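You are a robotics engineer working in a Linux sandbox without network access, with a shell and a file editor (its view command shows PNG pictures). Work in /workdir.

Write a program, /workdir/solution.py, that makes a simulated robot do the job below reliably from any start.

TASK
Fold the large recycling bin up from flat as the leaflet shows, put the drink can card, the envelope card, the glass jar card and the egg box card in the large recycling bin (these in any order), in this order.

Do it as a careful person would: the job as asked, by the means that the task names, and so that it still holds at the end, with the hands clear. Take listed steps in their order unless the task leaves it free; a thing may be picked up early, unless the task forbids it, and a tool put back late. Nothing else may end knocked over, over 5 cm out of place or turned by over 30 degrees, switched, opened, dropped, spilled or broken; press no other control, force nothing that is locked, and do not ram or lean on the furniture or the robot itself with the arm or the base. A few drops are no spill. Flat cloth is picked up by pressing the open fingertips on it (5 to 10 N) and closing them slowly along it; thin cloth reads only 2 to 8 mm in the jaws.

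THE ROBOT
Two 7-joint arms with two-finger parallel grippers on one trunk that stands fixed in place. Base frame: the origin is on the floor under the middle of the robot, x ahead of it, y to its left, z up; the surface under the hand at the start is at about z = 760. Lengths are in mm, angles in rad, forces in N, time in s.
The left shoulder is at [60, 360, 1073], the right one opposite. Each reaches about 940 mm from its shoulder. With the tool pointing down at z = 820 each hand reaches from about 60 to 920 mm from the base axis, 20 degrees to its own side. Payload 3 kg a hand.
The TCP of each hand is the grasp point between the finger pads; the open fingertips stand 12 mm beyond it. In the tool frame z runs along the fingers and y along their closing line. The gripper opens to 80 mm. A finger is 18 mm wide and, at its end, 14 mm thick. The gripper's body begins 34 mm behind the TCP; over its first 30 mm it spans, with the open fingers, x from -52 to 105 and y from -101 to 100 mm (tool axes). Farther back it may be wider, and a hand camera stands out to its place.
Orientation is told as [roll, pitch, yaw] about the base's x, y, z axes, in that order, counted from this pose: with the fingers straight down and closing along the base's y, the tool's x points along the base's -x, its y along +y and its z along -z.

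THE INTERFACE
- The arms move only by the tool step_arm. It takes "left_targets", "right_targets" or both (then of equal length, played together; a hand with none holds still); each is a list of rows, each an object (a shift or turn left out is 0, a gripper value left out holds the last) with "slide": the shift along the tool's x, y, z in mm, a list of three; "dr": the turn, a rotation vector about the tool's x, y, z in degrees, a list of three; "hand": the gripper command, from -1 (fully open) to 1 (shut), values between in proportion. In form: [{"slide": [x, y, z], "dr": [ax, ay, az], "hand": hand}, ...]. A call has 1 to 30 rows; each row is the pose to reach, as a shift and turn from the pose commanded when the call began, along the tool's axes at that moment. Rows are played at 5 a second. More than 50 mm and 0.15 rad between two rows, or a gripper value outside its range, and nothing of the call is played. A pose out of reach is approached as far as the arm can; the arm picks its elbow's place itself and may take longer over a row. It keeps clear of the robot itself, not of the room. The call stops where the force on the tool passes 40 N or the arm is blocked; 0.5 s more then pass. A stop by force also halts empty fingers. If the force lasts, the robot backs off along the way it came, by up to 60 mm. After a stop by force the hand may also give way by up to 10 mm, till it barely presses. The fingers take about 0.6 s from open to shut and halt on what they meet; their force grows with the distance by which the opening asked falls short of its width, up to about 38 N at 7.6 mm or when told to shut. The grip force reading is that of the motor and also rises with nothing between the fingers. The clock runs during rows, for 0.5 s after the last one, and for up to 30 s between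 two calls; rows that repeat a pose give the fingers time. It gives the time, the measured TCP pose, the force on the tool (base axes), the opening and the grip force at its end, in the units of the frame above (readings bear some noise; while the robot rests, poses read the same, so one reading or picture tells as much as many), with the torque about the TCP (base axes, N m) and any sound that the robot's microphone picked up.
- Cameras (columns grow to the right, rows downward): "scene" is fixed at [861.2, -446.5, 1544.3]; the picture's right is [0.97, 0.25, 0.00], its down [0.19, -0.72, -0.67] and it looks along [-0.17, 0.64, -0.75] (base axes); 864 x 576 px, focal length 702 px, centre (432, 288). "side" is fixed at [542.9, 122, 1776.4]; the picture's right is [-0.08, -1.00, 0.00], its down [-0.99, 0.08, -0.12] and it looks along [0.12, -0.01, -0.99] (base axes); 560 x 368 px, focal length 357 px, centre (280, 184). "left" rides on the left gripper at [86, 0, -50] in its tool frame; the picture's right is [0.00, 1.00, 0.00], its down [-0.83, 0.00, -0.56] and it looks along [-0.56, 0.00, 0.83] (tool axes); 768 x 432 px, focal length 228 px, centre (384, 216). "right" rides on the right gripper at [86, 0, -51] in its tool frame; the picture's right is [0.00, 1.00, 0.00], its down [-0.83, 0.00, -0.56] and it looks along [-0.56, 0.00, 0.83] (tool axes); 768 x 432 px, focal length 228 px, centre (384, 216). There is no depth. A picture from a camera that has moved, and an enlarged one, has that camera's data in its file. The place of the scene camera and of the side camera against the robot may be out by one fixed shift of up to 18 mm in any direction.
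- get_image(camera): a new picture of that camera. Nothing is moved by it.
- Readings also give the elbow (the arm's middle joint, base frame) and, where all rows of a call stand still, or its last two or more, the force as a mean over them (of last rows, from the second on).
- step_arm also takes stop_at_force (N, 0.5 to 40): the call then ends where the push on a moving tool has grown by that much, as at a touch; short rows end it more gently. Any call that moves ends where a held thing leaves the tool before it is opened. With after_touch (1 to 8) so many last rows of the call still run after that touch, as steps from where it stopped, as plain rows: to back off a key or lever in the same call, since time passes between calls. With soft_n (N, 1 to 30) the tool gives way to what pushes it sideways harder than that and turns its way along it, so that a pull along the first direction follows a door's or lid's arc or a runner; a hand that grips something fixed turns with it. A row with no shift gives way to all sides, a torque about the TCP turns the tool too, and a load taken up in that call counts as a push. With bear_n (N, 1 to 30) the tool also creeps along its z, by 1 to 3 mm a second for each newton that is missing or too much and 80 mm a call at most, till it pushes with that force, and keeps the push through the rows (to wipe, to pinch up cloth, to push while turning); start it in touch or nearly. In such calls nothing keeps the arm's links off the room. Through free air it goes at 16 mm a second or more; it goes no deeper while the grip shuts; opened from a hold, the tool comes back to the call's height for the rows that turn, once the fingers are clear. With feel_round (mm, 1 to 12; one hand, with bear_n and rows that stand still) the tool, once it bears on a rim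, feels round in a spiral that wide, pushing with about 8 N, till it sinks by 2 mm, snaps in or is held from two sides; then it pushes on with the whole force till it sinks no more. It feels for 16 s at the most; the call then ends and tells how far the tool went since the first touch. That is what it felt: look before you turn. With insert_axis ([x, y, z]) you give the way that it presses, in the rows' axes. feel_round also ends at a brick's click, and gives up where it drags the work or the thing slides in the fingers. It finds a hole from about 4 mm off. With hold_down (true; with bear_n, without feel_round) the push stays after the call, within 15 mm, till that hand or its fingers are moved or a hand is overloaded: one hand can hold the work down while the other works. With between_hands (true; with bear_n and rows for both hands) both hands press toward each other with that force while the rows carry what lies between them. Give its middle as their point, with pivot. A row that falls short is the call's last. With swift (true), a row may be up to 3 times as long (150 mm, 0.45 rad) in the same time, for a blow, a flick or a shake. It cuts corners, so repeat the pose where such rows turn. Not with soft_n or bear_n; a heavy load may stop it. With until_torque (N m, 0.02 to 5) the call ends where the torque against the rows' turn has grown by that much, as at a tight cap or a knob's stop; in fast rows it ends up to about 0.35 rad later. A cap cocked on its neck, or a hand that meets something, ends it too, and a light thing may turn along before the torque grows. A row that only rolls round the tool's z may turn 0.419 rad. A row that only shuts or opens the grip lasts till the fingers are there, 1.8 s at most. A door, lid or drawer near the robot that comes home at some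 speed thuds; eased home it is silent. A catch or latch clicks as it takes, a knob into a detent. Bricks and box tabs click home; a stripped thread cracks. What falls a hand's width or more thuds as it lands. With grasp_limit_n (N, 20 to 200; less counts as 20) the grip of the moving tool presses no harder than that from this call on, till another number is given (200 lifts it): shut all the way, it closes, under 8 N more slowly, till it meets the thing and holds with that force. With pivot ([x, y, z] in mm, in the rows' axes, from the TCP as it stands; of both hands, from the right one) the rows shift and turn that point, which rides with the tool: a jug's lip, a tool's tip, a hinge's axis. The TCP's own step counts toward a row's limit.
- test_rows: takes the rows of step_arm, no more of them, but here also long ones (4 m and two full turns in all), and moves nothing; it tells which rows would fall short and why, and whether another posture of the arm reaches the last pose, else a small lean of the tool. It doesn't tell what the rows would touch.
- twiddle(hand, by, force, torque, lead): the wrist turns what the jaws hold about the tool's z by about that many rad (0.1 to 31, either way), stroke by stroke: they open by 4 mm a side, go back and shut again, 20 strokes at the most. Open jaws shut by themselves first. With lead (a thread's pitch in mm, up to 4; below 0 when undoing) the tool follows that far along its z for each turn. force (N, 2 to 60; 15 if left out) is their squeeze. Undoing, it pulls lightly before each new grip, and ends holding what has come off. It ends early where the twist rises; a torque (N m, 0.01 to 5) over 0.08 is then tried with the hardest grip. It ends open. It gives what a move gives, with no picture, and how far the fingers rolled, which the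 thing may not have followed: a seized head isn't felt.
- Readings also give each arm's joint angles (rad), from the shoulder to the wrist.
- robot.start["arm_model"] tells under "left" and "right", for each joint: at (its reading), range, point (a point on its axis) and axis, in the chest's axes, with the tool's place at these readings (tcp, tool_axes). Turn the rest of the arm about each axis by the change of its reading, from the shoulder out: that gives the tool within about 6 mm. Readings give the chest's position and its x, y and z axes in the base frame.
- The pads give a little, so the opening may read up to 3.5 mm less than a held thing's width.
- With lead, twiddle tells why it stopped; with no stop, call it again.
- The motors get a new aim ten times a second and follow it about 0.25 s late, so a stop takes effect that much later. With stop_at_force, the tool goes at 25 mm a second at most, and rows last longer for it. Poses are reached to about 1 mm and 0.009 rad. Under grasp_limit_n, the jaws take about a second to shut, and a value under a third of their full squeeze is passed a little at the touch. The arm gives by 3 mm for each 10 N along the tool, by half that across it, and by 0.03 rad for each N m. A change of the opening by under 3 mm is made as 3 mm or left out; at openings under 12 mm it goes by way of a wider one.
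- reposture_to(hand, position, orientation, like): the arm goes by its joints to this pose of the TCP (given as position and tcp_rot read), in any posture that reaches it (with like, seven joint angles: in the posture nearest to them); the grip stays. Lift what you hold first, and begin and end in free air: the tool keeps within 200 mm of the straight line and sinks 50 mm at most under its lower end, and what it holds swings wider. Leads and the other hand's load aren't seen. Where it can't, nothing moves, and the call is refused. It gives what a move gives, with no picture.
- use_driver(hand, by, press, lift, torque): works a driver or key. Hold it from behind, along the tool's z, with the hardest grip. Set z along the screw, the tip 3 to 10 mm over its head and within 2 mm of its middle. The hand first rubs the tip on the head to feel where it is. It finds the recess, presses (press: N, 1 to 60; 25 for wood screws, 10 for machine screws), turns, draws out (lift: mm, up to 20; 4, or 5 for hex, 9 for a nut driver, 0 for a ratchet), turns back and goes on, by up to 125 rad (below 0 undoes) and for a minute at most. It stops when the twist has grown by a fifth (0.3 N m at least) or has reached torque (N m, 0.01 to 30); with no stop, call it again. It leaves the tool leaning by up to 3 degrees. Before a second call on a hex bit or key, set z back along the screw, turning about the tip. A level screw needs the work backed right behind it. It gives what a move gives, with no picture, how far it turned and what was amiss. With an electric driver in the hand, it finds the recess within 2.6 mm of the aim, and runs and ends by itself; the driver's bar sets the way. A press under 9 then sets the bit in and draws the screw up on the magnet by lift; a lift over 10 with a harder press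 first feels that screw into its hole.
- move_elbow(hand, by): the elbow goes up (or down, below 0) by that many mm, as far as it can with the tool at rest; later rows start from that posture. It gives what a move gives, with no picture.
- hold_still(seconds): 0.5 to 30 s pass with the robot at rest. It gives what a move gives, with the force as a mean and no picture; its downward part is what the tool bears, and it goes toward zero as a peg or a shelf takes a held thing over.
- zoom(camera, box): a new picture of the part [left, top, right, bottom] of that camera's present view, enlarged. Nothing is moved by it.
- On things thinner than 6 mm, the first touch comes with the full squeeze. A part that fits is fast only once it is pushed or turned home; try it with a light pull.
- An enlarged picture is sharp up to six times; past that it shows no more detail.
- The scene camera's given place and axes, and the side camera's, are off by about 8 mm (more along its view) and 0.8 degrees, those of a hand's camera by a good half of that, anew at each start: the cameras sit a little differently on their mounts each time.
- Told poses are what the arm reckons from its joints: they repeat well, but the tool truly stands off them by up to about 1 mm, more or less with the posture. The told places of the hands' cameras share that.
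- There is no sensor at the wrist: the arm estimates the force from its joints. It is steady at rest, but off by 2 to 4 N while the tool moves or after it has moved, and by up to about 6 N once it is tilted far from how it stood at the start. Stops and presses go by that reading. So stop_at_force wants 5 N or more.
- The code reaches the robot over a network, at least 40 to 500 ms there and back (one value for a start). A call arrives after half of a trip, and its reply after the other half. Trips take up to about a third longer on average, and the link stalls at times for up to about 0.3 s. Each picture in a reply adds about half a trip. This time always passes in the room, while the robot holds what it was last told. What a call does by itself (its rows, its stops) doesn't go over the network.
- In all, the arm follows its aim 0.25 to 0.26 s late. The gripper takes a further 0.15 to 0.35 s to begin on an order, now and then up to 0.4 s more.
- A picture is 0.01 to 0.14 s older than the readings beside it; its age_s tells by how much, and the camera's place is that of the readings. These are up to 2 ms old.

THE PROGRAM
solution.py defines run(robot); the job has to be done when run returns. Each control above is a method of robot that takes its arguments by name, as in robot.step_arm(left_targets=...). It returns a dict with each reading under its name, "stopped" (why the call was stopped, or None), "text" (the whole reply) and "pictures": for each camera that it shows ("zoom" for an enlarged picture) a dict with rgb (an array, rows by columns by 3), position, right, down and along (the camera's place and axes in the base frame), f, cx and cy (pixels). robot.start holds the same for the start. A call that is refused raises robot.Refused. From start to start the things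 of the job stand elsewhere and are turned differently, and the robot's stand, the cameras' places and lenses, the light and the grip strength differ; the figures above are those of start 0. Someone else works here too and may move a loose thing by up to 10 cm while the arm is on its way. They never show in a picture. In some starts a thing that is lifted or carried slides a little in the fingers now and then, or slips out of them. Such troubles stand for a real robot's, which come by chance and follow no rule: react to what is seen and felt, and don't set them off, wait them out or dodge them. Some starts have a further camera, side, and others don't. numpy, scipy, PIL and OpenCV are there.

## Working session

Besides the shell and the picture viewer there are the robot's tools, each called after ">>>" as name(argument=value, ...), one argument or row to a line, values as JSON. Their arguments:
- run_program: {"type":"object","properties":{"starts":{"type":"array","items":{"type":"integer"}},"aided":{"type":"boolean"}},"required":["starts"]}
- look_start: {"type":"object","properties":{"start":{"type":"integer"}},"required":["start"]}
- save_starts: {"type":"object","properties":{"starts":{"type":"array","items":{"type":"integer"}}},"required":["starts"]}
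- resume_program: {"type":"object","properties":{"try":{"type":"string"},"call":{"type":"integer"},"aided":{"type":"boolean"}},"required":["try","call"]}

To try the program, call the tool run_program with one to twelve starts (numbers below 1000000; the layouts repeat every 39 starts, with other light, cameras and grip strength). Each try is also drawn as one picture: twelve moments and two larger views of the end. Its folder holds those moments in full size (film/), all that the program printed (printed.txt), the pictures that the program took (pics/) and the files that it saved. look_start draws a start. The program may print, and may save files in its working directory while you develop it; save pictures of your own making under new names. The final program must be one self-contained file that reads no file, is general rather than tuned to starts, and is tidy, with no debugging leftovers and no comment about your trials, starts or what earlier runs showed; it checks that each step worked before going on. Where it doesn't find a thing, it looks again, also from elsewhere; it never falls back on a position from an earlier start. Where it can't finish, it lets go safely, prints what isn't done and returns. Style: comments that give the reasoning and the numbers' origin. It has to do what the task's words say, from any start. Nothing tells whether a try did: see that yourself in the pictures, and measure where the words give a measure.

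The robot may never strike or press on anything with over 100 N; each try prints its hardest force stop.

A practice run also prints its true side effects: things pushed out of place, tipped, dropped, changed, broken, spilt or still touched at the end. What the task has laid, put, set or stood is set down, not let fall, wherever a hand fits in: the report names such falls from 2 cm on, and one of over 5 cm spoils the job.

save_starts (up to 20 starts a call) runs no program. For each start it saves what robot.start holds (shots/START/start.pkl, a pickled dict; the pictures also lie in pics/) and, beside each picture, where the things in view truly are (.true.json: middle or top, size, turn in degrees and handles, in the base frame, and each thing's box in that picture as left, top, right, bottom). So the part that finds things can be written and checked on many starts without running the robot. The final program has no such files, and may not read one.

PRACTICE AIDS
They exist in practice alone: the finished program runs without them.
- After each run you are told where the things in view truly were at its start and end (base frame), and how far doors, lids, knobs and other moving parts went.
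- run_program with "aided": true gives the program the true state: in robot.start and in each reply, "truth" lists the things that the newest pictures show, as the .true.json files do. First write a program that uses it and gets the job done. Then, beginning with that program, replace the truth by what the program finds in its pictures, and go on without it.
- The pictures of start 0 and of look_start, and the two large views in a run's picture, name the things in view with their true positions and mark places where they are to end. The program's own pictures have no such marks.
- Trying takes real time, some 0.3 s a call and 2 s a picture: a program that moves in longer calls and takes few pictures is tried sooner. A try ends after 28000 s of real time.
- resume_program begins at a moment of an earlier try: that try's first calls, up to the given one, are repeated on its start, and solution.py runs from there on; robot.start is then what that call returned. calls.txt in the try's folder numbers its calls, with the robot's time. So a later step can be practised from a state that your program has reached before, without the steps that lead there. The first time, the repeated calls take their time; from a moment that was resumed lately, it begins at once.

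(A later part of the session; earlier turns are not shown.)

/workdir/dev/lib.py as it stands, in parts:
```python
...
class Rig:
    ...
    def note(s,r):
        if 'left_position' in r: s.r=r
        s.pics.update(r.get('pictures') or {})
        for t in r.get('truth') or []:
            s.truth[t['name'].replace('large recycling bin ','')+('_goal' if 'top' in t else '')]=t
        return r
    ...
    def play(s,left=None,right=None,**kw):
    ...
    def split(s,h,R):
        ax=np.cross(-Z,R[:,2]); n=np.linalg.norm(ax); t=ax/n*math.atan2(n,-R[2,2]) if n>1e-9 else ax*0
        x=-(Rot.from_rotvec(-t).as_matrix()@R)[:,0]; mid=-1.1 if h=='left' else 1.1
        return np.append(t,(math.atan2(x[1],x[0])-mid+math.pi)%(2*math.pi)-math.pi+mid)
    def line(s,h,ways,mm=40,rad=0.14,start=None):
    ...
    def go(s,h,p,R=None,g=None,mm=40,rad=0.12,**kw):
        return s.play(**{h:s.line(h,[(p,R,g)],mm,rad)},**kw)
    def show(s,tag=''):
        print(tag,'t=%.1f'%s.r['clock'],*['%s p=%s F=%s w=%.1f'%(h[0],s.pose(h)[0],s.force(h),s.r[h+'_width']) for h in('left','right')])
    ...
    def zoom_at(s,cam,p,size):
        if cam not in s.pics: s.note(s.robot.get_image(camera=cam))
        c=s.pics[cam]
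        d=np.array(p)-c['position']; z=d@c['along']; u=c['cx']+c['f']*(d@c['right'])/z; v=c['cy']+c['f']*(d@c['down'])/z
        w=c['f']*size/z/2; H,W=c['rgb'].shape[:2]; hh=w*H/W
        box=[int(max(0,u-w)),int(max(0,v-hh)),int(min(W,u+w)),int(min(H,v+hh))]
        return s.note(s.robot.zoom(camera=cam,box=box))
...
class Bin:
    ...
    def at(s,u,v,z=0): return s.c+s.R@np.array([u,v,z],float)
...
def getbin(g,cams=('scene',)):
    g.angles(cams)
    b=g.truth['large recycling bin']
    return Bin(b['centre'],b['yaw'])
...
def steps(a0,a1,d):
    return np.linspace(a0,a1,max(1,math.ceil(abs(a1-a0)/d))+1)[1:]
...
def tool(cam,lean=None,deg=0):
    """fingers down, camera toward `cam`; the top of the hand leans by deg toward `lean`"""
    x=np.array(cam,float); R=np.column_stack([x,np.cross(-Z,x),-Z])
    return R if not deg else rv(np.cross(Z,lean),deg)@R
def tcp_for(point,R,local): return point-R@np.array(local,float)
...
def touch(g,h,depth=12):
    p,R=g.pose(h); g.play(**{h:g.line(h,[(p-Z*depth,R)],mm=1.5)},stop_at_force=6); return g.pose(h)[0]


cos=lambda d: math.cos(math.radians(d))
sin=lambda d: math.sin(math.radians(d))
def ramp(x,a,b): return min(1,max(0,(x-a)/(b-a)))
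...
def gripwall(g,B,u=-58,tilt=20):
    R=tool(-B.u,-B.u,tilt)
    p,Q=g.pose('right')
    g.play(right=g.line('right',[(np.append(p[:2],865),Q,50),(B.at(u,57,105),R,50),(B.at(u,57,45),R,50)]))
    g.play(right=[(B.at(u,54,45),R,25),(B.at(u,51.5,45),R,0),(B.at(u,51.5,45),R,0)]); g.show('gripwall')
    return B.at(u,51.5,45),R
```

```bash
cd /workdir; ls; ls dev; cat dev/lib.py
```

```text
dev
pics
runs
shots
solution.py
start0
e1.py
e10.py
e11.py
e12.py
e13.py
e2.py
e3.py
e4.py
e5.py
e6.py
e7.py
e8.py
e9.py
geom.py
last.sh
lay.json
lay.py
leaf.png
left0.png
left1.png
left2.png
lib.py
mk.sh
right0.png
right1.png
right2.png
scene0.png
scene1.png
scene2.png
sheet.py
side0.png
side1.png
side2.png
summ.py
t.png
top0.png
top1.png
topdown.py
zs.py
import numpy as np, math, json
from scipy.spatial.transform import Rotation as Rot
np.set_printoptions(precision=1,suppress=True,linewidth=200)
R0=np.diag([-1.,1,-1])
Z=np.array([0,0,1.])
def rv(axis,deg): 
    a=np.array(axis,float); return Rot.from_rotvec(a/np.linalg.norm(a)*math.radians(deg)).as_matrix()
def down(yaw): return rv(Z,yaw)@R0
class Rig:
    def __init__(s,robot):
        s.robot=robot; s.r=robot.start; s.truth={}; s.pics={}
        s.note(robot.start)
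    def note(s,r):
        if 'left_position' in r: s.r=r
        s.pics.update(r.get('pictures') or {})
        for t in r.get('truth') or []:
            s.truth[t['name'].replace('large recycling bin ','')+('_goal' if 'top' in t else '')]=t
        return r
    def pose(s,h):
        return np.array(s.r[h+'_position'],float), Rot.from_euler('xyz',s.r[h+'_tcp_rot']).as_matrix()@R0
    def force(s,h): return np.array(s.r[h+'_force'])
    def rows(s,h,poses):
        p0,Q=s.pose(h); out=[]
        for w in poses:
            p,R=w[0],w[1]
            d={'slide':[float(x) for x in Q.T@(p-p0)],'dr':[float(x) for x in np.degrees(Rot.from_matrix(Q.T@R).as_rotvec())]}
            if len(w)>2 and w[2] is not None: d['hand']=float(np.clip(1-w[2]/40,-1,1))
            out.append(d)
        return out
    def play(s,left=None,right=None,**kw):
        n=max(len(left or []),len(right or [])); i=0
        while i<n:
            a={}
            for h,w in (('left',left),('right',right)):
                if w:
                    w=list(w)+[w[-1]]*(n-len(w))
                    a[h+'_targets']=s.rows(h,w[i:i+30])
            r=s.note(s.robot.step_arm(**a,**kw))
            if r['stopped']:
                if 'as much as was asked' not in r['stopped']: print('STOPPED',r['stopped'][:90])
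                if 'held thing left' in r['stopped']:
                    i+=int(r['stopped'].split()[3])-1; continue
                break
            i+=30
        return r
    def split(s,h,R):
        ax=np.cross(-Z,R[:,2]); n=np.linalg.norm(ax); t=ax/n*math.atan2(n,-R[2,2]) if n>1e-9 else ax*0
        x=-(Rot.from_rotvec(-t).as_matrix()@R)[:,0]; mid=-1.1 if h=='left' else 1.1
        return np.append(t,(math.atan2(x[1],x[0])-mid+math.pi)%(2*math.pi)-math.pi+mid)
    def line(s,h,ways,mm=40,rad=0.14,start=None):
        p,R=start or s.pose(h); out=[]
        for w in ways:
            q=np.array(w[0],float); Q=R if w[1] is None else w[1]; g=w[2] if len(w)>2 else None
            a,b=s.split(h,R),s.split(h,Q)
            n=max(1,math.ceil(max(np.linalg.norm(q-p)/mm,np.linalg.norm(b-a)/rad)))
            for k in range(1,n+1):
                c=a+(b-a)*k/n
                out.append((p+(q-p)*k/n,Rot.from_rotvec(c[:3]).as_matrix()@down(math.degrees(c[3])),g))
            p,R=q,Q
        return out
    def go(s,h,p,R=None,g=None,mm=40,rad=0.12,**kw):
        return s.play(**{h:s.line(h,[(p,R,g)],mm,rad)},**kw)
    def show(s,tag=''):
        print(tag,'t=%.1f'%s.r['clock'],*['%s p=%s F=%s w=%.1f'%(h[0],s.pose(h)[0],s.force(h),s.r[h+'_width']) for h in('left','right')])
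    def angles(s,cams=('side',)):
        if cams: s.truth={k:v for k,v in s.truth.items() if 'now' not in v}
        for c in cams: s.note(s.robot.get_image(camera=c))
        b=s.truth.get('large recycling bin',{})
        print('   bin',b.get('centre'),b.get('yaw'),b.get('tilt'),' '.join('%s=%.0f'%(''.join(w[0] for w in k.split()),v['now']) for k,v in sorted(s.truth.items()) if 'now' in v))
    def zoom_at(s,cam,p,size):
        if cam not in s.pics: s.note(s.robot.get_image(camera=cam))
        c=s.pics[cam]
        d=np.array(p)-c['position']; z=d@c['along']; u=c['cx']+c['f']*(d@c['right'])/z; v=c['cy']+c['f']*(d@c['down'])/z
        w=c['f']*size/z/2; H,W=c['rgb'].shape[:2]; hh=w*H/W
        box=[int(max(0,u-w)),int(max(0,v-hh)),int(min(W,u+w)),int(min(H,v+hh))]
        return s.note(s.robot.zoom(camera=cam,box=box))
def frame(y,z):
    y=np.array(y,float); z=np.array(z,float); return np.column_stack([np.cross(y,z),y,z])
class Bin:
    def __init__(s,c,yaw):
        s.c=np.array([c[0],c[1],760.]); s.R=rv(Z,yaw); s.u=s.R[:,0]; s.v=s.R[:,1]
    def at(s,u,v,z=0): return s.c+s.R@np.array([u,v,z],float)
    def loc(s,p): return s.R.T@(p-s.c)
def getbin(g,cams=('scene',)):
    g.angles(cams)
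    b=g.truth['large recycling bin']
    return Bin(b['centre'],b['yaw'])
def arc(p,R,piv,ax,degs,w=None):
    return [(piv+rv(ax,a)@(p-piv),rv(ax,a)@R,w) for a in degs]
def steps(a0,a1,d):
    return np.linspace(a0,a1,max(1,math.ceil(abs(a1-a0)/d))+1)[1:]
def drag(g,h,B,to,yaw,N=6):
    R=frame(B.u,-Z)
    if R[1,1]<0: R=frame(-B.u,-Z)
    g.go(h,B.at(0,0,60),R,80)
    g.go(h,B.at(0,0,17),R,80)
    p,Q=g.pose(h)
    g.play(**{h:[(p,R,80)]*3},bear_n=N)
    p,Q=g.pose(h)
    dy=(yaw-math.degrees(math.atan2(B.u[1],B.u[0]))+90)%180-90
    g.play(**{h:g.line(h,[(np.array([to[0],to[1],p[2]]),rv(Z,dy)@R)],mm=10,rad=0.05)},bear_n=N); g.show('dragged')
    p,Q=g.pose(h); g.go(h,p+Z*80)
    B=getbin(g)
    if B.v[0]>0: B=Bin(B.c,np.degrees(np.arctan2(-B.u[1],-B.u[0])))
    return B
def wallpose(hinge,n,a,r,off=0,flip=1):
    """tool along a wall raised by a degrees, TCP r from the hinge"""
    a=math.radians(a); d=n*math.cos(a)+Z*math.sin(a); o=n*math.sin(a)-Z*math.cos(a)
    return hinge+d*r+o*off, frame(o*flip,-d)
def tool(cam,lean=None,deg=0):
    """fingers down, camera toward `cam`; the top of the hand leans by deg toward `lean`"""
    x=np.array(cam,float); R=np.column_stack([x,np.cross(-Z,x),-Z])
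    return R if not deg else rv(np.cross(Z,lean),deg)@R
def tcp_for(point,R,local): return point-R@np.array(local,float)
def hold(g,B,u,w,N=20,tilt=15):
    R=tool(-B.u,-B.u,tilt); p=tcp_for(B.at(u,0,2),R,(0,0,12))
    g.play(right=g.line('right',[(p+Z*70,R,w),(p+Z*5,R,w)]))
    g.play(right=[(p+Z*5,R,w)]*6,bear_n=N,hold_down=True,insert_axis=[float(x) for x in R.T@-Z]); g.show('hold')
def touch(g,h,depth=12):
    p,R=g.pose(h); g.play(**{h:g.line(h,[(p-Z*depth,R)],mm=1.5)},stop_at_force=6); return g.pose(h)[0]


cos=lambda d: math.cos(math.radians(d))
sin=lambda d: math.sin(math.radians(d))
def ramp(x,a,b): return min(1,max(0,(x-a)/(b-a)))
def wall(g,B,s,u=-10,top=162):
    n=B.v*s; H=B.at(u,51*s,1)
    R=tool(B.u,-n,2); lead=np.array([0,-14*np.sign(R[:,1]@n),12])
    P=lambda d,z: (tcp_for(H+n*d+Z*z,R,lead),R,0)
    g.play(left=g.line('left',[P(64,90),P(64,3)]))
    p=touch(g,'left'); z0=(p+R@lead)[2]-761+0.2; g.show('touch %.2f'%z0)
    def A(t):
        if t<=90: return P((53-1*ramp(t,0,45))*cos(t),z0+52*sin(t)-8*ramp(t,50,80))
        return P(44*cos(t)+sin(t),44*sin(t)-cos(t))
    g.play(left=g.line('left',[A(0)],mm=3)+[A(0)]+[A(t) for t in (2,4,7,10,14,18)]+[A(t) for t in steps(18,top,8)]); g.show('top'); g.angles(['scene'])
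    g.play(left=[A(t) for t in steps(top,80,15)]+[P(25,45),P(25,90)]); g.angles(['scene'])

def ear(g,B,s,top=144,zt=22,rc=35):
    n=B.v*s; H=B.at(73.4,s*53,zt+12)
    R0_=tool(-B.u*s)
    def A(b,w,up=0,out=0):
        return (H+(B.u*cos(b)-n*sin(b))*rc+Z*up+n*out,rv(Z,-s*b)@R0_,w)
    g.play(left=g.line('left',[A(0,40,60,5),A(0,40,0,5)]))
    g.play(left=[A(0,5)]*3); g.show('fork')
    t0=0
    for t1 in (90,top):
        g.play(left=[A(t,5) for t in steps(t0,t1,8.4)]); t0=t1; g.show('ear %d'%t1)
    g.play(left=[A(t,5) for t in steps(top,80,8.4)]+[A(80,25)]*2+[A(80,25,30),A(80,25,60)])

def endwall(g,B,v=24,w=40,dbg=True):
    n=B.u; O=B.at(75.8,v,1)
    R=tool(B.v,-n,2); sg=np.sign(R[:,1]@n); lead=np.array([0,-sg*(w/2+14),12])
    P=lambda d,z: (tcp_for(O+n*d+Z*z,R,lead),R,w)
    def look(tag):
        if dbg: g.show(tag); g.zoom_at('scene',B.at(70,0,40),300); g.angles([])
    g.play(left=g.line('left',[P(125,100),P(125,3)]))
    p=touch(g,'left'); z0=(p+R@lead)[2]-761+0.2; g.show('touch %.2f'%z0)
    def A(t): return P(59.3+(55-ramp(t,0,45))*cos(t),z0+53*sin(t)-8*ramp(t,50,80))
    def C(a,c,r=43):
        return P(56.9*cos(a)+4.8*cos(a+c/2)+r*cos(a+c)+sin(a+c),56.9*sin(a)+4.8*sin(a+c/2)+r*sin(a+c)-cos(a+c))
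    g.play(left=g.line('left',[A(0)],mm=3)+[A(0)]+[A(t) for t in (2,4,7,10,14,18)]+[A(t) for t in steps(18,80,8)]); look('inner 80')
    def path(k): return [C(a,np.interp(a,(0,20,45,75,90),(80,76,75,80,90))) for a in k]
    g.play(left=path(steps(0,50,6))); look('a50')
    g.play(left=path(steps(50,75,5))); look('a75')
    g.play(left=path(steps(75,90,4))); look('a90')
    V=tool(B.v)
    Q=lambda ui,uo,z: (B.at((ui+uo)/2,v,z+12),V,uo-ui)
    g.play(left=g.line('left',[Q(45,81,52),Q(47,79,44)],mm=5)); look('z44')
    g.play(left=g.line('left',[Q(47,79,22)],mm=5)); look('z22')
    g.play(left=[Q(ui,78,22) for ui in (52,57,62,66)]); look('w12')
    g.play(left=[(B.at(73.4,v,34),V,0)]*3); look('shut'); print(g.r['text'][-600:])
    g.play(left=[(B.at(73.4,v,34),V,30)]*3+g.line('left',[(B.at(73.4,v,110),V,30)])); look('open')
def gripwall(g,B,u=-58,tilt=20):
    R=tool(-B.u,-B.u,tilt)
    p,Q=g.pose('right')
    g.play(right=g.line('right',[(np.append(p[:2],865),Q,50),(B.at(u,57,105),R,50),(B.at(u,57,45),R,50)]))
    g.play(right=[(B.at(u,54,45),R,25),(B.at(u,51.5,45),R,0),(B.at(u,51.5,45),R,0)]); g.show('gripwall')
    return B.at(u,51.5,45),R
```

```bash
cd /workdir; cat dev/mk.sh dev/last.sh dev/zs.py dev/topdown.py dev/lay.py; echo ------; cat dev/e11.py; echo -----; cat dev/e12.py; echo -----; cat dev/e13.py; ls runs
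```

```text
#!/bin/bash
cd /workdir; cat dev/lib.py "$@" > solution.py
#!/bin/bash
cd /workdir; d=$(ls -d runs/* | sort -V | tail -1); echo $d; cut -c1-${1:-260} $d/printed.txt
import sys,glob; sys.path.insert(0,'/workdir/dev')
from sheet import sheet
run=sorted(glob.glob(f'/workdir/runs/{int(sys.argv[1]):03d}_*'))[0]
pat=sys.argv[2] if len(sys.argv)>2 else 'zoom'
fs=[f for f in sorted(glob.glob(f'{run}/pics/*_{pat}.png')) if '/000_' not in f]
cols=int(sys.argv[3]) if len(sys.argv)>3 else 3
w=int(sys.argv[4]) if len(sys.argv)>4 else 1500//cols
if len(sys.argv)>5: fs=eval('fs['+sys.argv[5]+']')
sheet(fs,cols,w,'/workdir/dev/t.png',[f.split('/')[-1][:3] for f in fs]); print(len(fs))
import pickle,numpy as np,cv2,json,glob
def proj(c,P):
    d=P-c['position']; z=d@c['along']
    return c['cx']+c['f']*(d@c['right'])/z, c['cy']+c['f']*(d@c['down'])/z
def top(c,x0=300,x1=1100,y0=-500,y1=600,s=2,z=761):
    X,Y=np.meshgrid(np.arange(x1,x0,-s),np.arange(y1,y0,-s),indexing='ij')
    u,v=proj(c,np.stack([X,Y,X*0+z],-1))
    return cv2.remap(c['rgb'],u.astype('f4'),v.astype('f4'),cv2.INTER_LINEAR)
if __name__=='__main__':
    T=[]
    for i in range(39):
        s=pickle.load(open(f'shots/{i}/start.pkl','rb'))
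        im=top(s['pictures']['side'],s=3).copy()
        for x in range(400,1100,100): cv2.line(im,(0,(1100-x)//3),(10,(1100-x)//3),(255,255,0),1)
        cv2.line(im,(200,250),(200,267),(255,255,0),1)
        cv2.putText(im,str(i),(14,20),0,0.6,(255,0,0),2); T.append(im)
        # edge
        c=s['pictures']['left']; t=top(c,x0=300,x1=700,y0=350,y1=600,s=1,z=760).astype(int)
        b=((t[...,2]-t[...,0])>35).mean(1); k=np.nonzero(b>0.4)[0]
        print(i,700-k.max() if len(k) else None,end='; ')
    T.append(T[0]*0)
    for k in range(2):
        cv2.imwrite(f'dev/top{k}.png',np.vstack([np.hstack(T[20*k+5*r:20*k+5*r+5]) for r in range(4)])[...,::-1])
import pickle,json,glob,numpy as np,sys
sys.path.insert(0,'/workdir/dev')
from topdown import top
def things(i):
    th={}
    for f in glob.glob(f'/workdir/shots/{i}/pics/*.true.json'):
        for t in json.load(open(f))['things']:
            th[t['name']+('_goal' if 'top' in t else '')]=t
    return th
if __name__=='__main__':
  out=[]
  for i in range(39):
    s=pickle.load(open(f'shots/{i}/start.pkl','rb')); th=things(i)
    c=s['pictures']['left']; t=top(c,x0=300,x1=700,y0=350,y1=600,s=1,z=760).astype(int)
    b=((t[...,2]-t[...,0])>35).mean(1); k=np.nonzero(b>0.4)[0]; e=700-k.max() if len(k) else 0
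    b=th['large recycling bin']; h=th.get('card holder')
    if h is None:
        cs=[t for k,t in th.items() if k.endswith(' card')]; h={'centre':list(np.mean([t['centre'] for t in cs],0).round()),'yaw':cs[0]['yaw']}
    a=np.radians(h['yaw']); ym=h['centre'][1]+95*abs(np.sin(a))+50*abs(np.cos(a))
    print(i,'edge',e,'bin',b['centre'][:2],b['yaw'],'holder',h['centre'][:2],h['yaw'],'ymax %.0f'%ym, 'reachR %.0f'%np.hypot(e+130-60,ym+240+360))
    out.append((int(e),ym))
  json.dump(out,open('dev/lay.json','w'))
------
def run(robot):
    g=Rig(robot); B=Bin((634,206),89)
    hold(g,B,-152,76,25)
    for s in (1,-1):
        B=getbin(g)
        wall(g,B,s)
    for s in (1,-1):
        B=getbin(g)
        ear(g,B,s)
    p,R=g.pose('left'); g.go('left',p+np.array([0,200,100])); g.zoom_at('scene',B.at(0,0,20),400); g.angles(['side'])
-----
def run(robot):
    g=Rig(robot)
    for s in (1,-1):
        B=getbin(g)
        ear(g,B,s)
    B=getbin(g)
    endwall(g,B)
    p,R=g.pose('left'); g.go('left',p+np.array([0,200,100])); g.zoom_at('scene',B.at(0,0,20),400); g.angles(['side'])
-----
def run(robot):
    g=Rig(robot); B=getbin(g)
    g.go('left',B.at(260,0,170),tool(B.u))
    p,R=gripwall(g,B); B=getbin(g)
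    O=B.at(75.8,0,1); a0=0
    for a in (6,12,16,20,25,32,45,60,45,35,20,35,50,60,0):
        g.play(right=[(q+Z*3*(t>0),Q,0) for t in steps(a0,a,5) for q,Q,_ in arc(p,R,O,B.v,[t])]); a0=a
        g.truth={}
        g.note(robot.get_image(camera='left'))
        print(a,g.truth.get('large recycling bin',{}).get('tilt'),[g.truth.get(k,{}).get('now') for k in ('right outer wall','right wall top','right inner wall','back wall','right back ear')])
    g.zoom_at('scene',B.at(0,0,20),400)
003_start1
004_start12
005_start12
006_start12
007_start12
008_start12
009_start12
010_start12
011_start12
012_start12
013_start12
014_start12
015_start12
016_start12
017_start12
018_start12
019_start17
020_start17
021_start17
022_start17
023_start17
024_start17
025_start17
```

View /workdir/start0/pics/000_scene.png

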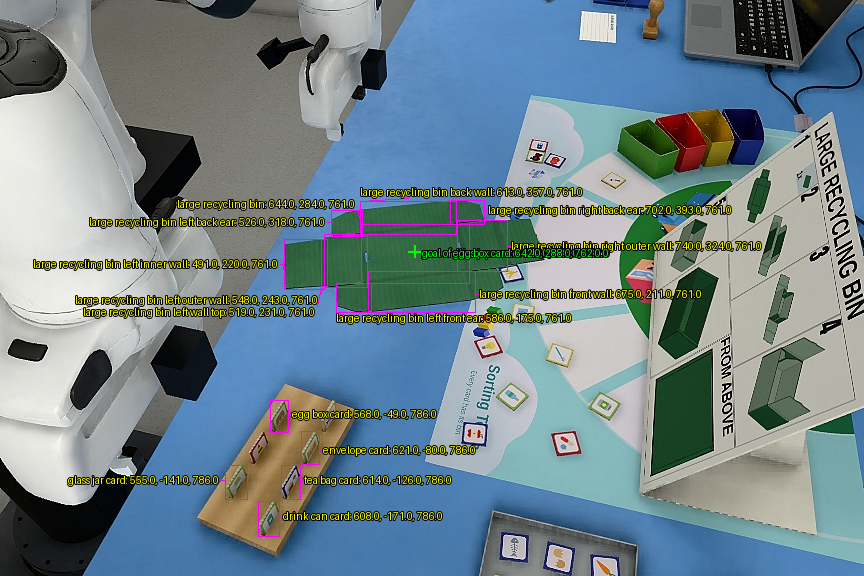

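View /workdir/dev/leaf.png

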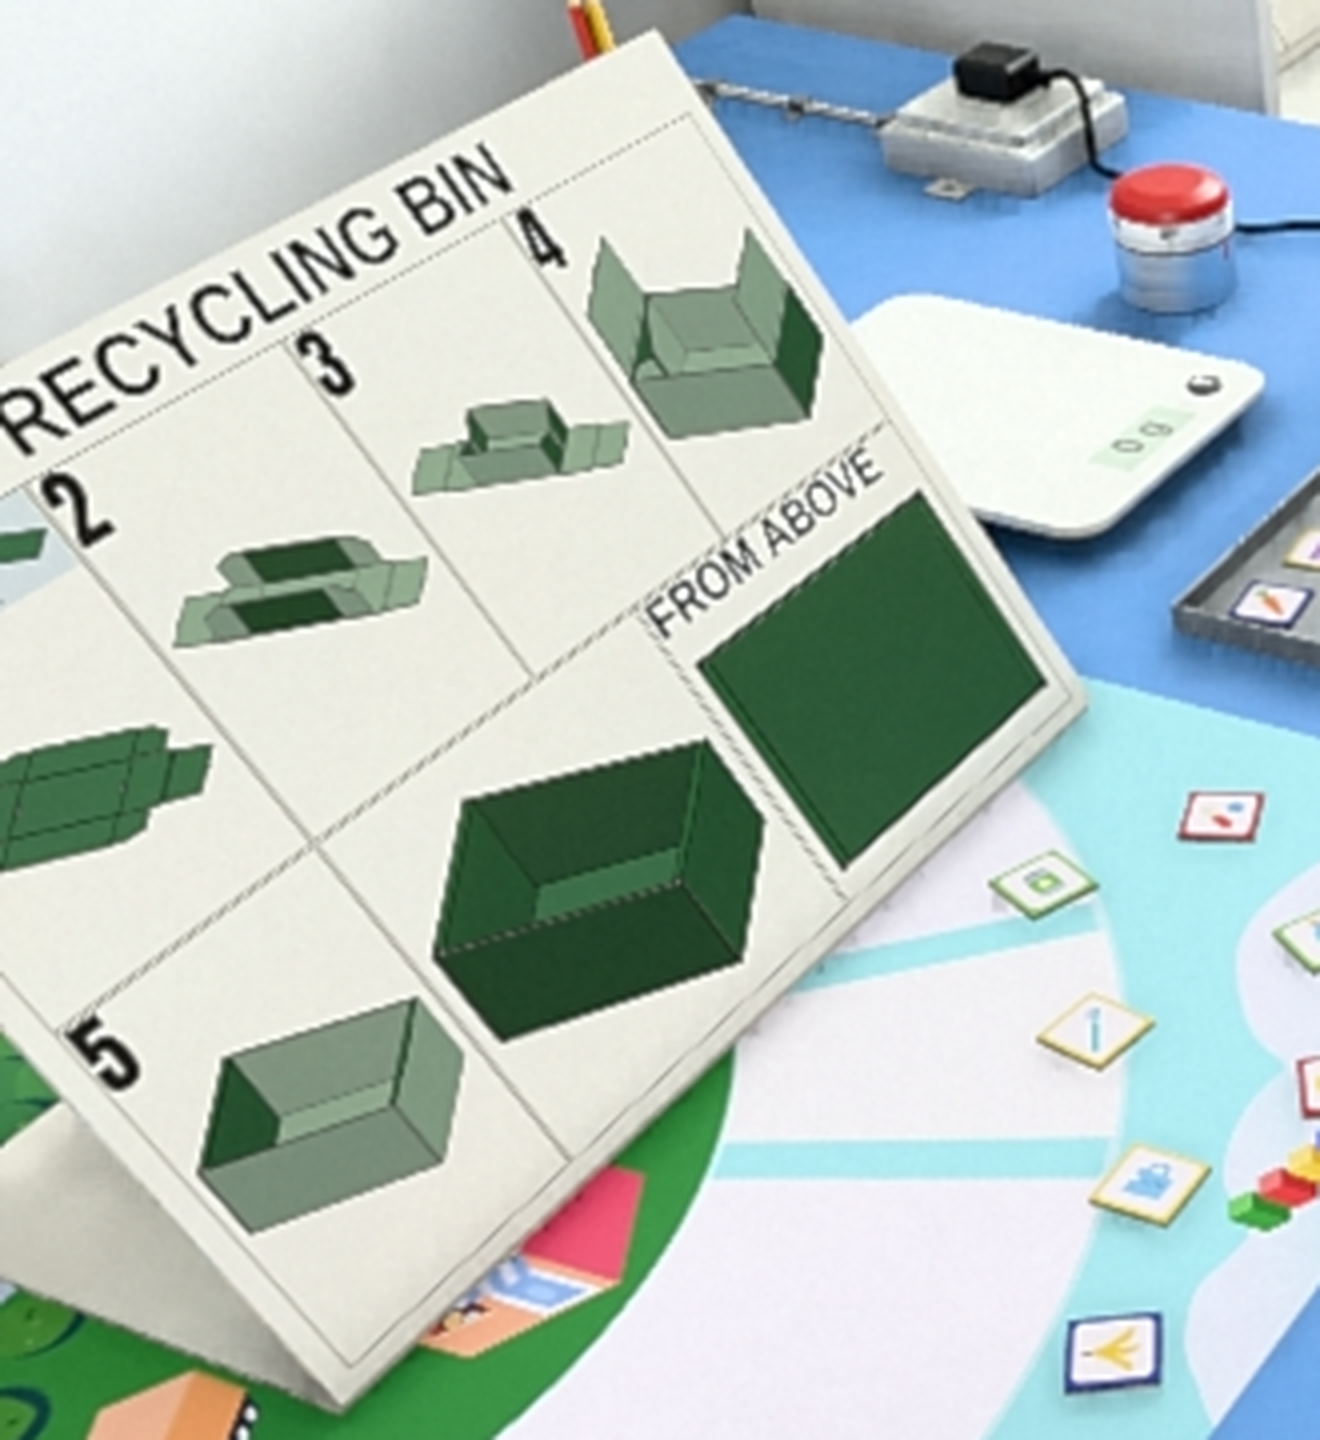

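```bash
cd /workdir; cat dev/geom.py; cat shots/17/pics/*side*.true.json | python3 -c "
import json,sys
for t in json.load(sys.stdin)['things']: print({k:v for k,v in t.items() if k!='box'})"; ls runs/024_start17 runs/024_start17/pics runs/025_start17/pics; cat runs/024_start17/printed.txt | cut -c1-250;  cat runs/025_start17/printed.txt | cut -c1-250
```

```text
import json,glob,numpy as np,collections
D=collections.defaultdict(list)
C=collections.defaultdict(list)
for i in range(39):
    th={}
    for f in glob.glob(f'shots/{i}/pics/*.true.json'):
        for t in json.load(open(f))['things']:
            th[t['name']+('_goal' if 'top' in t else '')]=t
    b=th['large recycling bin']; a=np.radians(b['yaw'])
    R=np.array([[np.cos(a),np.sin(a),0],[-np.sin(a),np.cos(a),0],[0,0,1]])
    for k,t in th.items():
        if 'pivot' in t:
            D[k].append(np.r_[R@(np.array(t['pivot'])-b['centre']),R@(np.array(t['centre'])-b['centre']),R@(np.array(t.get('handles',[t['centre']])[0])-b['centre']),t['now']])
        if 'top' in t: D[k].append(np.r_[R@(np.array(t['top'])-b['centre']),t['size']])
    c=th['drink can card']; a=np.radians(c['yaw'])
    R=np.array([[np.cos(a),np.sin(a),0],[-np.sin(a),np.cos(a),0],[0,0,1]])
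    for k,t in th.items():
        if k.endswith('card'): C[k].append(R@(np.array(t['centre'])-c['centre']))
    print(i,b['tilt'],b['foot_top_z'],[(k[20:],t['now']) for k,t in th.items() if abs(t.get('now',0))>0.5])
np.set_printoptions(precision=1,suppress=True,linewidth=200)
for k,v in sorted(D.items()): print(k[20:].ljust(20),len(v),np.mean(v,0))
for k,v in sorted(C.items()): print(k.ljust(20),len(v),np.mean(v,0),np.std(v,0))
{'name': 'large recycling bin', 'centre': [634.0, 206.0, 761.0], 'size': [151.0, 102.0, 2.0], 'yaw': 89.0, 'tilt': 0, 'foot_top_z': [760.0, 762.0]}
{'name': 'drink can card', 'centre': [639.0, -148.0, 786.0], 'size': [30.0, 30.0, 3.0], 'yaw': -113.0, 'tilt': 90, 'foot_top_z': [771.0, 801.0]}
{'name': 'large recycling bin', 'top': [630.0, 206.0, 762.0], 'size': [112.0, 76.0], 'yaw': 89.0}
{'name': 'envelope card', 'centre': [603.0, -233.0, 786.0], 'size': [30.0, 30.0, 3.0], 'yaw': -113.0, 'tilt': 90, 'foot_top_z': [771.0, 801.0]}
{'name': 'glass jar card', 'centre': [681.0, -191.0, 786.0], 'size': [30.0, 30.0, 3.0], 'yaw': -113.0, 'tilt': 90, 'foot_top_z': [771.0, 801.0]}
{'name': 'egg box card', 'centre': [645.0, -276.0, 786.0], 'size': [30.0, 30.0, 3.0], 'yaw': -113.0, 'tilt': 90, 'foot_top_z': [771.0, 801.0]}
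{'name': 'large recycling bin back wall', 'centre': [554.0, 208.0, 761.0], 'moves': 'turns', 'axis': [0.02, 1.0, 0.0], 'pivot': [583.0, 208.0, 761.0], 'now': -0.0, 'shut_open': [90.0, 0.0]}
{'name': 'large recycling bin left back ear', 'centre': [554.0, 113.0, 761.0], 'handles': [[557.0, 96.0, 761.0]], 'moves': 'turns', 'axis': [-1.0, 0.02, 0.0], 'pivot': [552.0, 135.0, 761.0], 'now': 0.0, 'shut_open': [90.0, 0.0]}
{'name': 'large recycling bin left outer wall', 'centre': [631.0, 102.0, 761.0], 'moves': 'turns', 'axis': [-1.0, 0.02, 0.0], 'pivot': [632.0, 131.0, 761.0], 'now': 0.0, 'shut_open': [90.0, 0.0]}
{'name': 'large recycling bin left wall top', 'centre': [631.0, 71.0, 761.0], 'moves': 'turns', 'axis': [-1.0, 0.02, 0.0], 'pivot': [631.0, 74.0, 761.0], 'now': -0.0, 'shut_open': [90.0, 0.0]}
{'name': 'large recycling bin front wall', 'centre': [714.0, 204.0, 761.0], 'moves': 'turns', 'axis': [-0.02, -1.0, 0.0], 'pivot': [685.0, 205.0, 761.0], 'now': -0.0, 'shut_open': [90.0, 0.0]}
{'name': 'large recycling bin right back ear', 'centre': [559.0, 304.0, 761.0], 'handles': [[563.0, 320.0, 761.0]], 'moves': 'turns', 'axis': [1.0, -0.02, 0.0], 'pivot': [556.0, 282.0, 761.0], 'now': -0.0, 'shut_open': [90.0, 0.0]}
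{'name': 'large recycling bin left front ear', 'centre': [709.0, 109.0, 761.0], 'handles': [[705.0, 92.0, 761.0]], 'moves': 'turns', 'axis': [-1.0, 0.02, 0.0], 'pivot': [712.0, 131.0, 761.0], 'now': -0.0, 'shut_open': [90.0, 0.0]}
{'name': 'large recycling bin right outer wall', 'centre': [637.0, 311.0, 761.0], 'moves': 'turns', 'axis': [1.0, -0.02, 0.0], 'pivot': [636.0, 282.0, 761.0], 'now': 0.0, 'shut_open': [90.0, 0.0]}
{'name': 'large recycling bin left inner wall', 'centre': [630.0, 41.0, 761.0], 'handles': [[629.0, 20.0, 761.0]], 'moves': 'turns', 'axis': [-1.0, 0.02, 0.0], 'pivot': [631.0, 69.0, 761.0], 'now': -0.0, 'shut_open': [90.0, 0.0]}
{'name': 'glue tube card', 'centre': [663.0, -234.0, 786.0], 'size': [30.0, 30.0, 3.0], 'yaw': -113.0, 'tilt': 90, 'foot_top_z': [771.0, 801.0]}
runs/024_start17:
calls.txt
film
film.png
pics
printed.txt
solution.py

runs/024_start17/pics:
041_scene.json
041_scene.png
042_scene.json
042_scene.png
047_scene.json
047_scene.png
049_scene.json
049_scene.png

runs/025_start17/pics:
042_scene.json
042_scene.png
043_scene.json
043_scene.png
048_scene.json
048_scene.png
050_left.json
050_left.png
052_left.json
052_left.png
054_left.json
054_left.png
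056_left.json
056_left.png
059_left.json
059_left.png
061_left.json
061_left.png
063_left.json
063_left.png
   bin [639.0, 207.0, 761.0] 88.0 0 fw=77 lbe=-2 lfe=-2 liw=1 low=-1 lwt=-0 rbe=72 rfe=72 row=1 rwt=-0
gripwall t=72.1 l p=[661.1 485.7 953.1] F=[-0.6 -0.8 -0.5] w=25.2 r p=[586.  151.1 805.4] F=[-1.   0.2  1.5] w=1.5
   bin [638.0, 206.0, 761.0] 88.0 0 bw=90 fw=76 lbe=-2 lfe=-2 liw=1 low=0 lwt=-0 rbe=71 rfe=72 row=0
Traceback (most recent call last):
  File "solution.py", line 187, in run
    print(a,g.truth['large recycling bin']['tilt'],[g.truth[k]['now'] for k in ('right outer wall','right wall top','right inner wall','back wall','right back ear')])
                                                    ~~~~~~~^^^
KeyError: 'right wall top'
   bin [639.0, 207.0, 761.0] 88.0 0 fw=77 lbe=-2 lfe=-2 liw=1 low=-1 lwt=-0 rbe=72 rfe=72 row=1 rwt=-0
gripwall t=72.6 l p=[648.8 466.7 929.6] F=[ 0.9 -0.4  0. ] w=25.2 r p=[585.  150.7 805. ] F=[-0.9  0.9  1.5] w=1.5
   bin [638.0, 207.0, 761.0] 88.0 0 bw=90 fw=76 lbe=-2 lfe=-2 liw=1 low=0 lwt=-0 rbe=71 rfe=72 row=0
6 6 [4.3, None, None, 89.5, 71.4]
12 12 [7.7, None, None, 89.9, 71.4]
16 16 [14.0, None, None, 88.1, 72.1]
20 20 [19.4, None, None, 86.8, 73.1]
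25 25 [24.5, None, None, 85.9, 74.5]
32 31 [30.4, None, None, 89.1, 83.3]
45 33 [30.9, None, None, 89.2, 83.7]
Traceback (most recent call last):
  File "solution.py", line 185, in run
    g.play(right=[(q+Z*3*(t>0),Q,0) for t in steps(a0,a,5) for q,Q,_ in arc(p,R,O,B.v,[t])]); a0=a
    ~~~~~~^^^^^^^^^^^^^^^^^^^^^^^^^^^^^^^^^^^^^^^^^^^^^^^^^^^^^^^^^^^^^^^^^^^^^^^^^^^^^^^^^^
  File "solution.py", line 38, in play
    r=s.note(s.robot.step_arm(**a,**kw))
             ~~~~~~~~~~~~~~~~^^^^^^^^^^
Refused: row 1 steps farther than a row can; nothing moved
```

```bash
cd /workdir; cat >> dev/lib.py <<'EOF'

def ends(g,cams=(),side='right'):
    for c in cams: g.note(g.robot.get_image(camera=c))
    b=g.truth.get('large recycling bin',{})
    print('    bin',b.get('centre'),b.get('yaw'),b.get('tilt'),' '.join('%s=%.0f'%(''.join(w[0] for w in k.split()),v['now']) for k,v in sorted(g.truth.items()) if 'now' in v and (side in k or k in('front wall','back wall'))))
    g.truth={}
EOF
cat > dev/e14.py <<'EOF'
def run(robot):
    g=Rig(robot); B=getbin(g)
    g.go('left',B.at(260,0,170),tool(B.v))
    gripwall(g,B,-60,25); B=getbin(g)
    n=B.u; w=80; Rt=117.2
    R=tool(B.v,-n,2); sg=np.sign(R[:,1]@n); lead=np.array([0,-sg*(w/2+14),12])
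    P=lambda d,z,v: (tcp_for(B.at(75.8+d,v,1+z),R,lead),R,w)
    def look(tag):
        g.show(tag); g.truth={}; g.zoom_at('scene',B.at(70,0,50),330); ends(g,['left'])
    g.play(left=g.line('left',[P(Rt+9,60,33),P(Rt+9,3,33)]))
    p=touch(g,'left'); z0=(p+R@lead)[2]-761+0.2; g.show('touch %.2f'%z0)
    def A(t): return P((Rt-3+2*ramp(t,20,50))*cos(t)+sin(t),z0+Rt*sin(t)-14*ramp(t,25,70),33-33*ramp(t,40,85))
    g.play(left=g.line('left',[A(0)],mm=3)+[A(0)]*2); g.show('pressed')
    g.play(left=[A(t) for t in (1,2,4,6,8,11,14,17,20)]); look('a20')
    g.play(left=[A(t) for t in steps(20,55,5)]); look('a55')
    g.play(left=[A(t) for t in steps(55,90,5)]); look('a90')
    def C(t): return P(-2.4*ramp(t,90,135)+45*cos(t)+sin(t),58+45*sin(t)-cos(t),0)
    g.play(left=[C(t) for t in steps(90,135,8)]); look('c135')
    g.play(left=[C(t) for t in steps(135,180,8)]); look('c180')
EOF
dev/mk.sh dev/e14.py
```

```text
(no output)
```

>>> resume_program(
  try="023_start17",
  call=29,
  aided=true,
)

```text
start 17: the program ran to its end; ended at 90 s after 23 calls; force stops 0; side effects: big bin back is still touched; picture: runs/026_start17/film.png
truly, at the start (base frame, mm): large recycling bin middle [634.0, 206.0, 761.0], turned 89.0 degrees; drink can card middle [639.0, -148.0, 786.0], turned -113.0 degrees; large recycling bin top [630.0, 206.0, 762.0], turned 89.0 degrees; envelope card middle [603.0, -233.0, 786.0], turned -113.0 degrees; glass jar card middle [681.0, -191.0, 786.0], turned -113.0 degrees; egg box card middle [645.0, -276.0, 786.0], turned -113.0 degrees; large recycling bin back wall middle [554.0, 208.0, 761.0], turned to -0.0 degrees (shut 90.0, open 0.0); large recycling bin left back ear middle [554.0, 113.0, 761.0],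 turned to 0.0 degrees (shut 90.0, open 0.0); large recycling bin left outer wall middle [631.0, 102.0, 761.0], turned to 0.0 degrees (shut 90.0, open 0.0); large recycling bin left wall top middle [631.0, 71.0, 761.0], turned to -0.0 degrees (shut 90.0, open 0.0); large recycling bin front wall middle [714.0, 204.0, 761.0], turned to -0.0 degrees (shut 90.0, open 0.0); large recycling bin right back ear middle [559.0, 304.0, 761.0], turned to -0.0 degrees (shut 90.0, open 0.0); large recycling bin left front ear middle [709.0, 109.0, 761.0], turned to -0.0 degrees (shut 90.0, open 0.0); large recycling bin right outer wall middle [637.0, 311.0, 761.0], turned to 0.0 degrees (shut 90.0, open 0.0); large recycling bin left inner wall middle [630.0, 41.0, 761.0], turned to -0.0 degrees (shut 90.0, open 0.0); glue tube card middle [663.0, -234.0, 786.0], turned -113.0 degrees
truly, at the end (base frame, mm): large recycling bin middle [638.0, 206.0, 761.0], turned 88.0 degrees; drink can card middle [639.0, -148.0, 786.0], turned -113.0 degrees; large recycling bin top [634.0, 206.0, 762.0], turned 88.0 degrees; envelope card middle [603.0, -233.0, 786.0], turned -113.0 degrees; glass jar card middle [681.0, -191.0, 786.0], turned -113.0 degrees; egg box card middle [645.0, -276.0, 786.0], turned -113.0 degrees; large recycling bin left back ear middle [583.0, 112.0, 788.0], turned to -2.0 degrees (shut 90.0, open 0.0); large recycling bin right back ear middle [611.0, 287.0, 788.0], turned to 71.6 degrees (shut 90.0, open 0.0); large recycling bin right front ear middle [677.0, 285.0, 792.0], turned to 71.8 degrees (shut 90.0, open 0.0); large recycling bin back wall middle [587.0, 207.0, 790.0], turned to 90.3 degrees (shut 90.0, open 0.0); large recycling bin right outer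 wall middle [641.0, 310.0, 761.0], turned to 0.8 degrees (shut 90.0, open 0.0); large recycling bin left outer wall middle [634.0, 101.0, 761.0], turned to 0.1 degrees (shut 90.0, open 0.0); large recycling bin right wall top middle [642.0, 341.0, 762.0], turned to 0.1 degrees (shut 90.0, open 0.0); large recycling bin left wall top middle [633.0, 70.0, 761.0], turned to -0.3 degrees (shut 90.0, open 0.0); large recycling bin right inner wall middle [644.0, 371.0, 762.0], turned to -0.7 degrees (shut 90.0, open 0.0); large recycling bin front wall middle [695.0, 204.0, 789.0], turned to 76.5 degrees (shut 90.0, open 0.0)
truly, parts that move: large recycling bin back wall turns from 90 (shut) to 0 (open) degrees: -0 at the start, -0 to 90.5 on the way, 90.3 at the end; large recycling bin left back ear turns from 90 (shut) to 0 (open) degrees: 0 at the start, -2.1 to 0 on the way, -2 at the end; large recycling bin left outer wall turns from 90 (shut) to 0 (open) degrees: 0 at the start, -1.1 to 0.1 on the way, 0.1 at the end; large recycling bin left wall top turns from 90 (shut) to 0 (open) degrees: -0 at the start, -0.4 to -0 on the way, -0.3 at the end; large recycling bin front wall turns from 90 (shut) to 0 (open) degrees: -0 at the start, -0 to 77.1 on the way, 76.5 at the end; large recycling bin right back ear turns from 90 (shut) to 0 (open) degrees: -0 at the start, -0 to 71.7 on the way, 71.6 at the end; large recycling bin left front ear turns from 90 (shut) to 0 (open) degrees: -0 at the start, -1.8 to -0 on the way, -1.8 at the end; large recycling bin right outer wall turns from 90 (shut) to 0 (open) degrees: 0 at the start, -0.1 to 0.8 on the way, 0.8 at the end
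   bin [639.0, 207.0, 761.0] 88.0 0 fw=77 lbe=-2 lfe=-2 liw=1 low=-1 lwt=-0 rbe=72 rfe=72 row=1 rwt=-0
gripwall t=71.2 l p=[649.  466.6 929.4] F=[-0.7 -0.1  0.7] w=25.2 r p=[584.8 148.9 804.9] F=[-0.7  0.4  1. ] w=1.5
   bin [637.0, 206.0, 761.0] 88.0 0 bw=90 fw=76 lbe=-2 lfe=-2 liw=1 low=0 lwt=-0 rbe=72 rfe=72 row=-0
touch -0.48 t=75.7 l p=[611.4 462.1 774.2] F=[-0.3 -0.7  2.9] w=79.9 r p=[584.9 148.8 804.9] F=[0.  0.3 0.8] w=1.5
pressed t=77.5 l p=[612.3 452.3 774.6] F=[ 0.3  2.  -0.2] w=79.5 r p=[585.3 147.1 805.2] F=[-0.7 -2.5  1.7] w=1.5
a20 t=80.0 l p=[612.2 443.  814.1] F=[ 0.8  1.8 -0.3] w=79.5 r p=[585.1 147.6 805.2] F=[ 0.  -1.5  0.4] w=1.5
    bin [638.0, 205.0, 761.0] 88.0 0 bw=90 fw=76 rbe=72 riw=14 rwt=14
a55 t=82.5 l p=[622.  403.2 861.5] F=[ 0.4  0.1 -0.5] w=79.9 r p=[584.9 148.4 804.8] F=[-0.5  0.4  0.4] w=1.5
    bin [638.0, 206.0, 761.0] 88.0 0 bw=90 fw=76 rbe=72 riw=-1 rwt=0
a90 t=85.0 l p=[641.5 336.1 876.7] F=[-0.4  0.3 -0.7] w=79.9 r p=[584.9 148.4 804.8] F=[-0.6  0.4  0.6] w=1.5
    bin [638.0, 205.0, 761.0] 88.0 0 bw=90 rbe=72 rfe=72 riw=-1 row=1 rwt=0
c135 t=87.4 l p=[640.  301.8 866. ] F=[-0.1 -0.5  0.5] w=79.9 r p=[584.9 148.3 804.8] F=[-0.7  0.4  0.5] w=1.5
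    bin [638.0, 206.0, 761.0] 88.0 0 bw=90 fw=76 rbe=72 rfe=72 row=1 rwt=0
c180 t=89.7 l p=[640.4 287.7 833.8] F=[-0.6 -0.8  0.5] w=79.9 r p=[584.8 148.3 804.9] F=[-0.4  0.   0.8] w=1.5
    bin [638.0, 206.0, 761.0] 88.0 0 bw=90 fw=76 rbe=72 rfe=72 riw=-1 row=1 rwt=0
```

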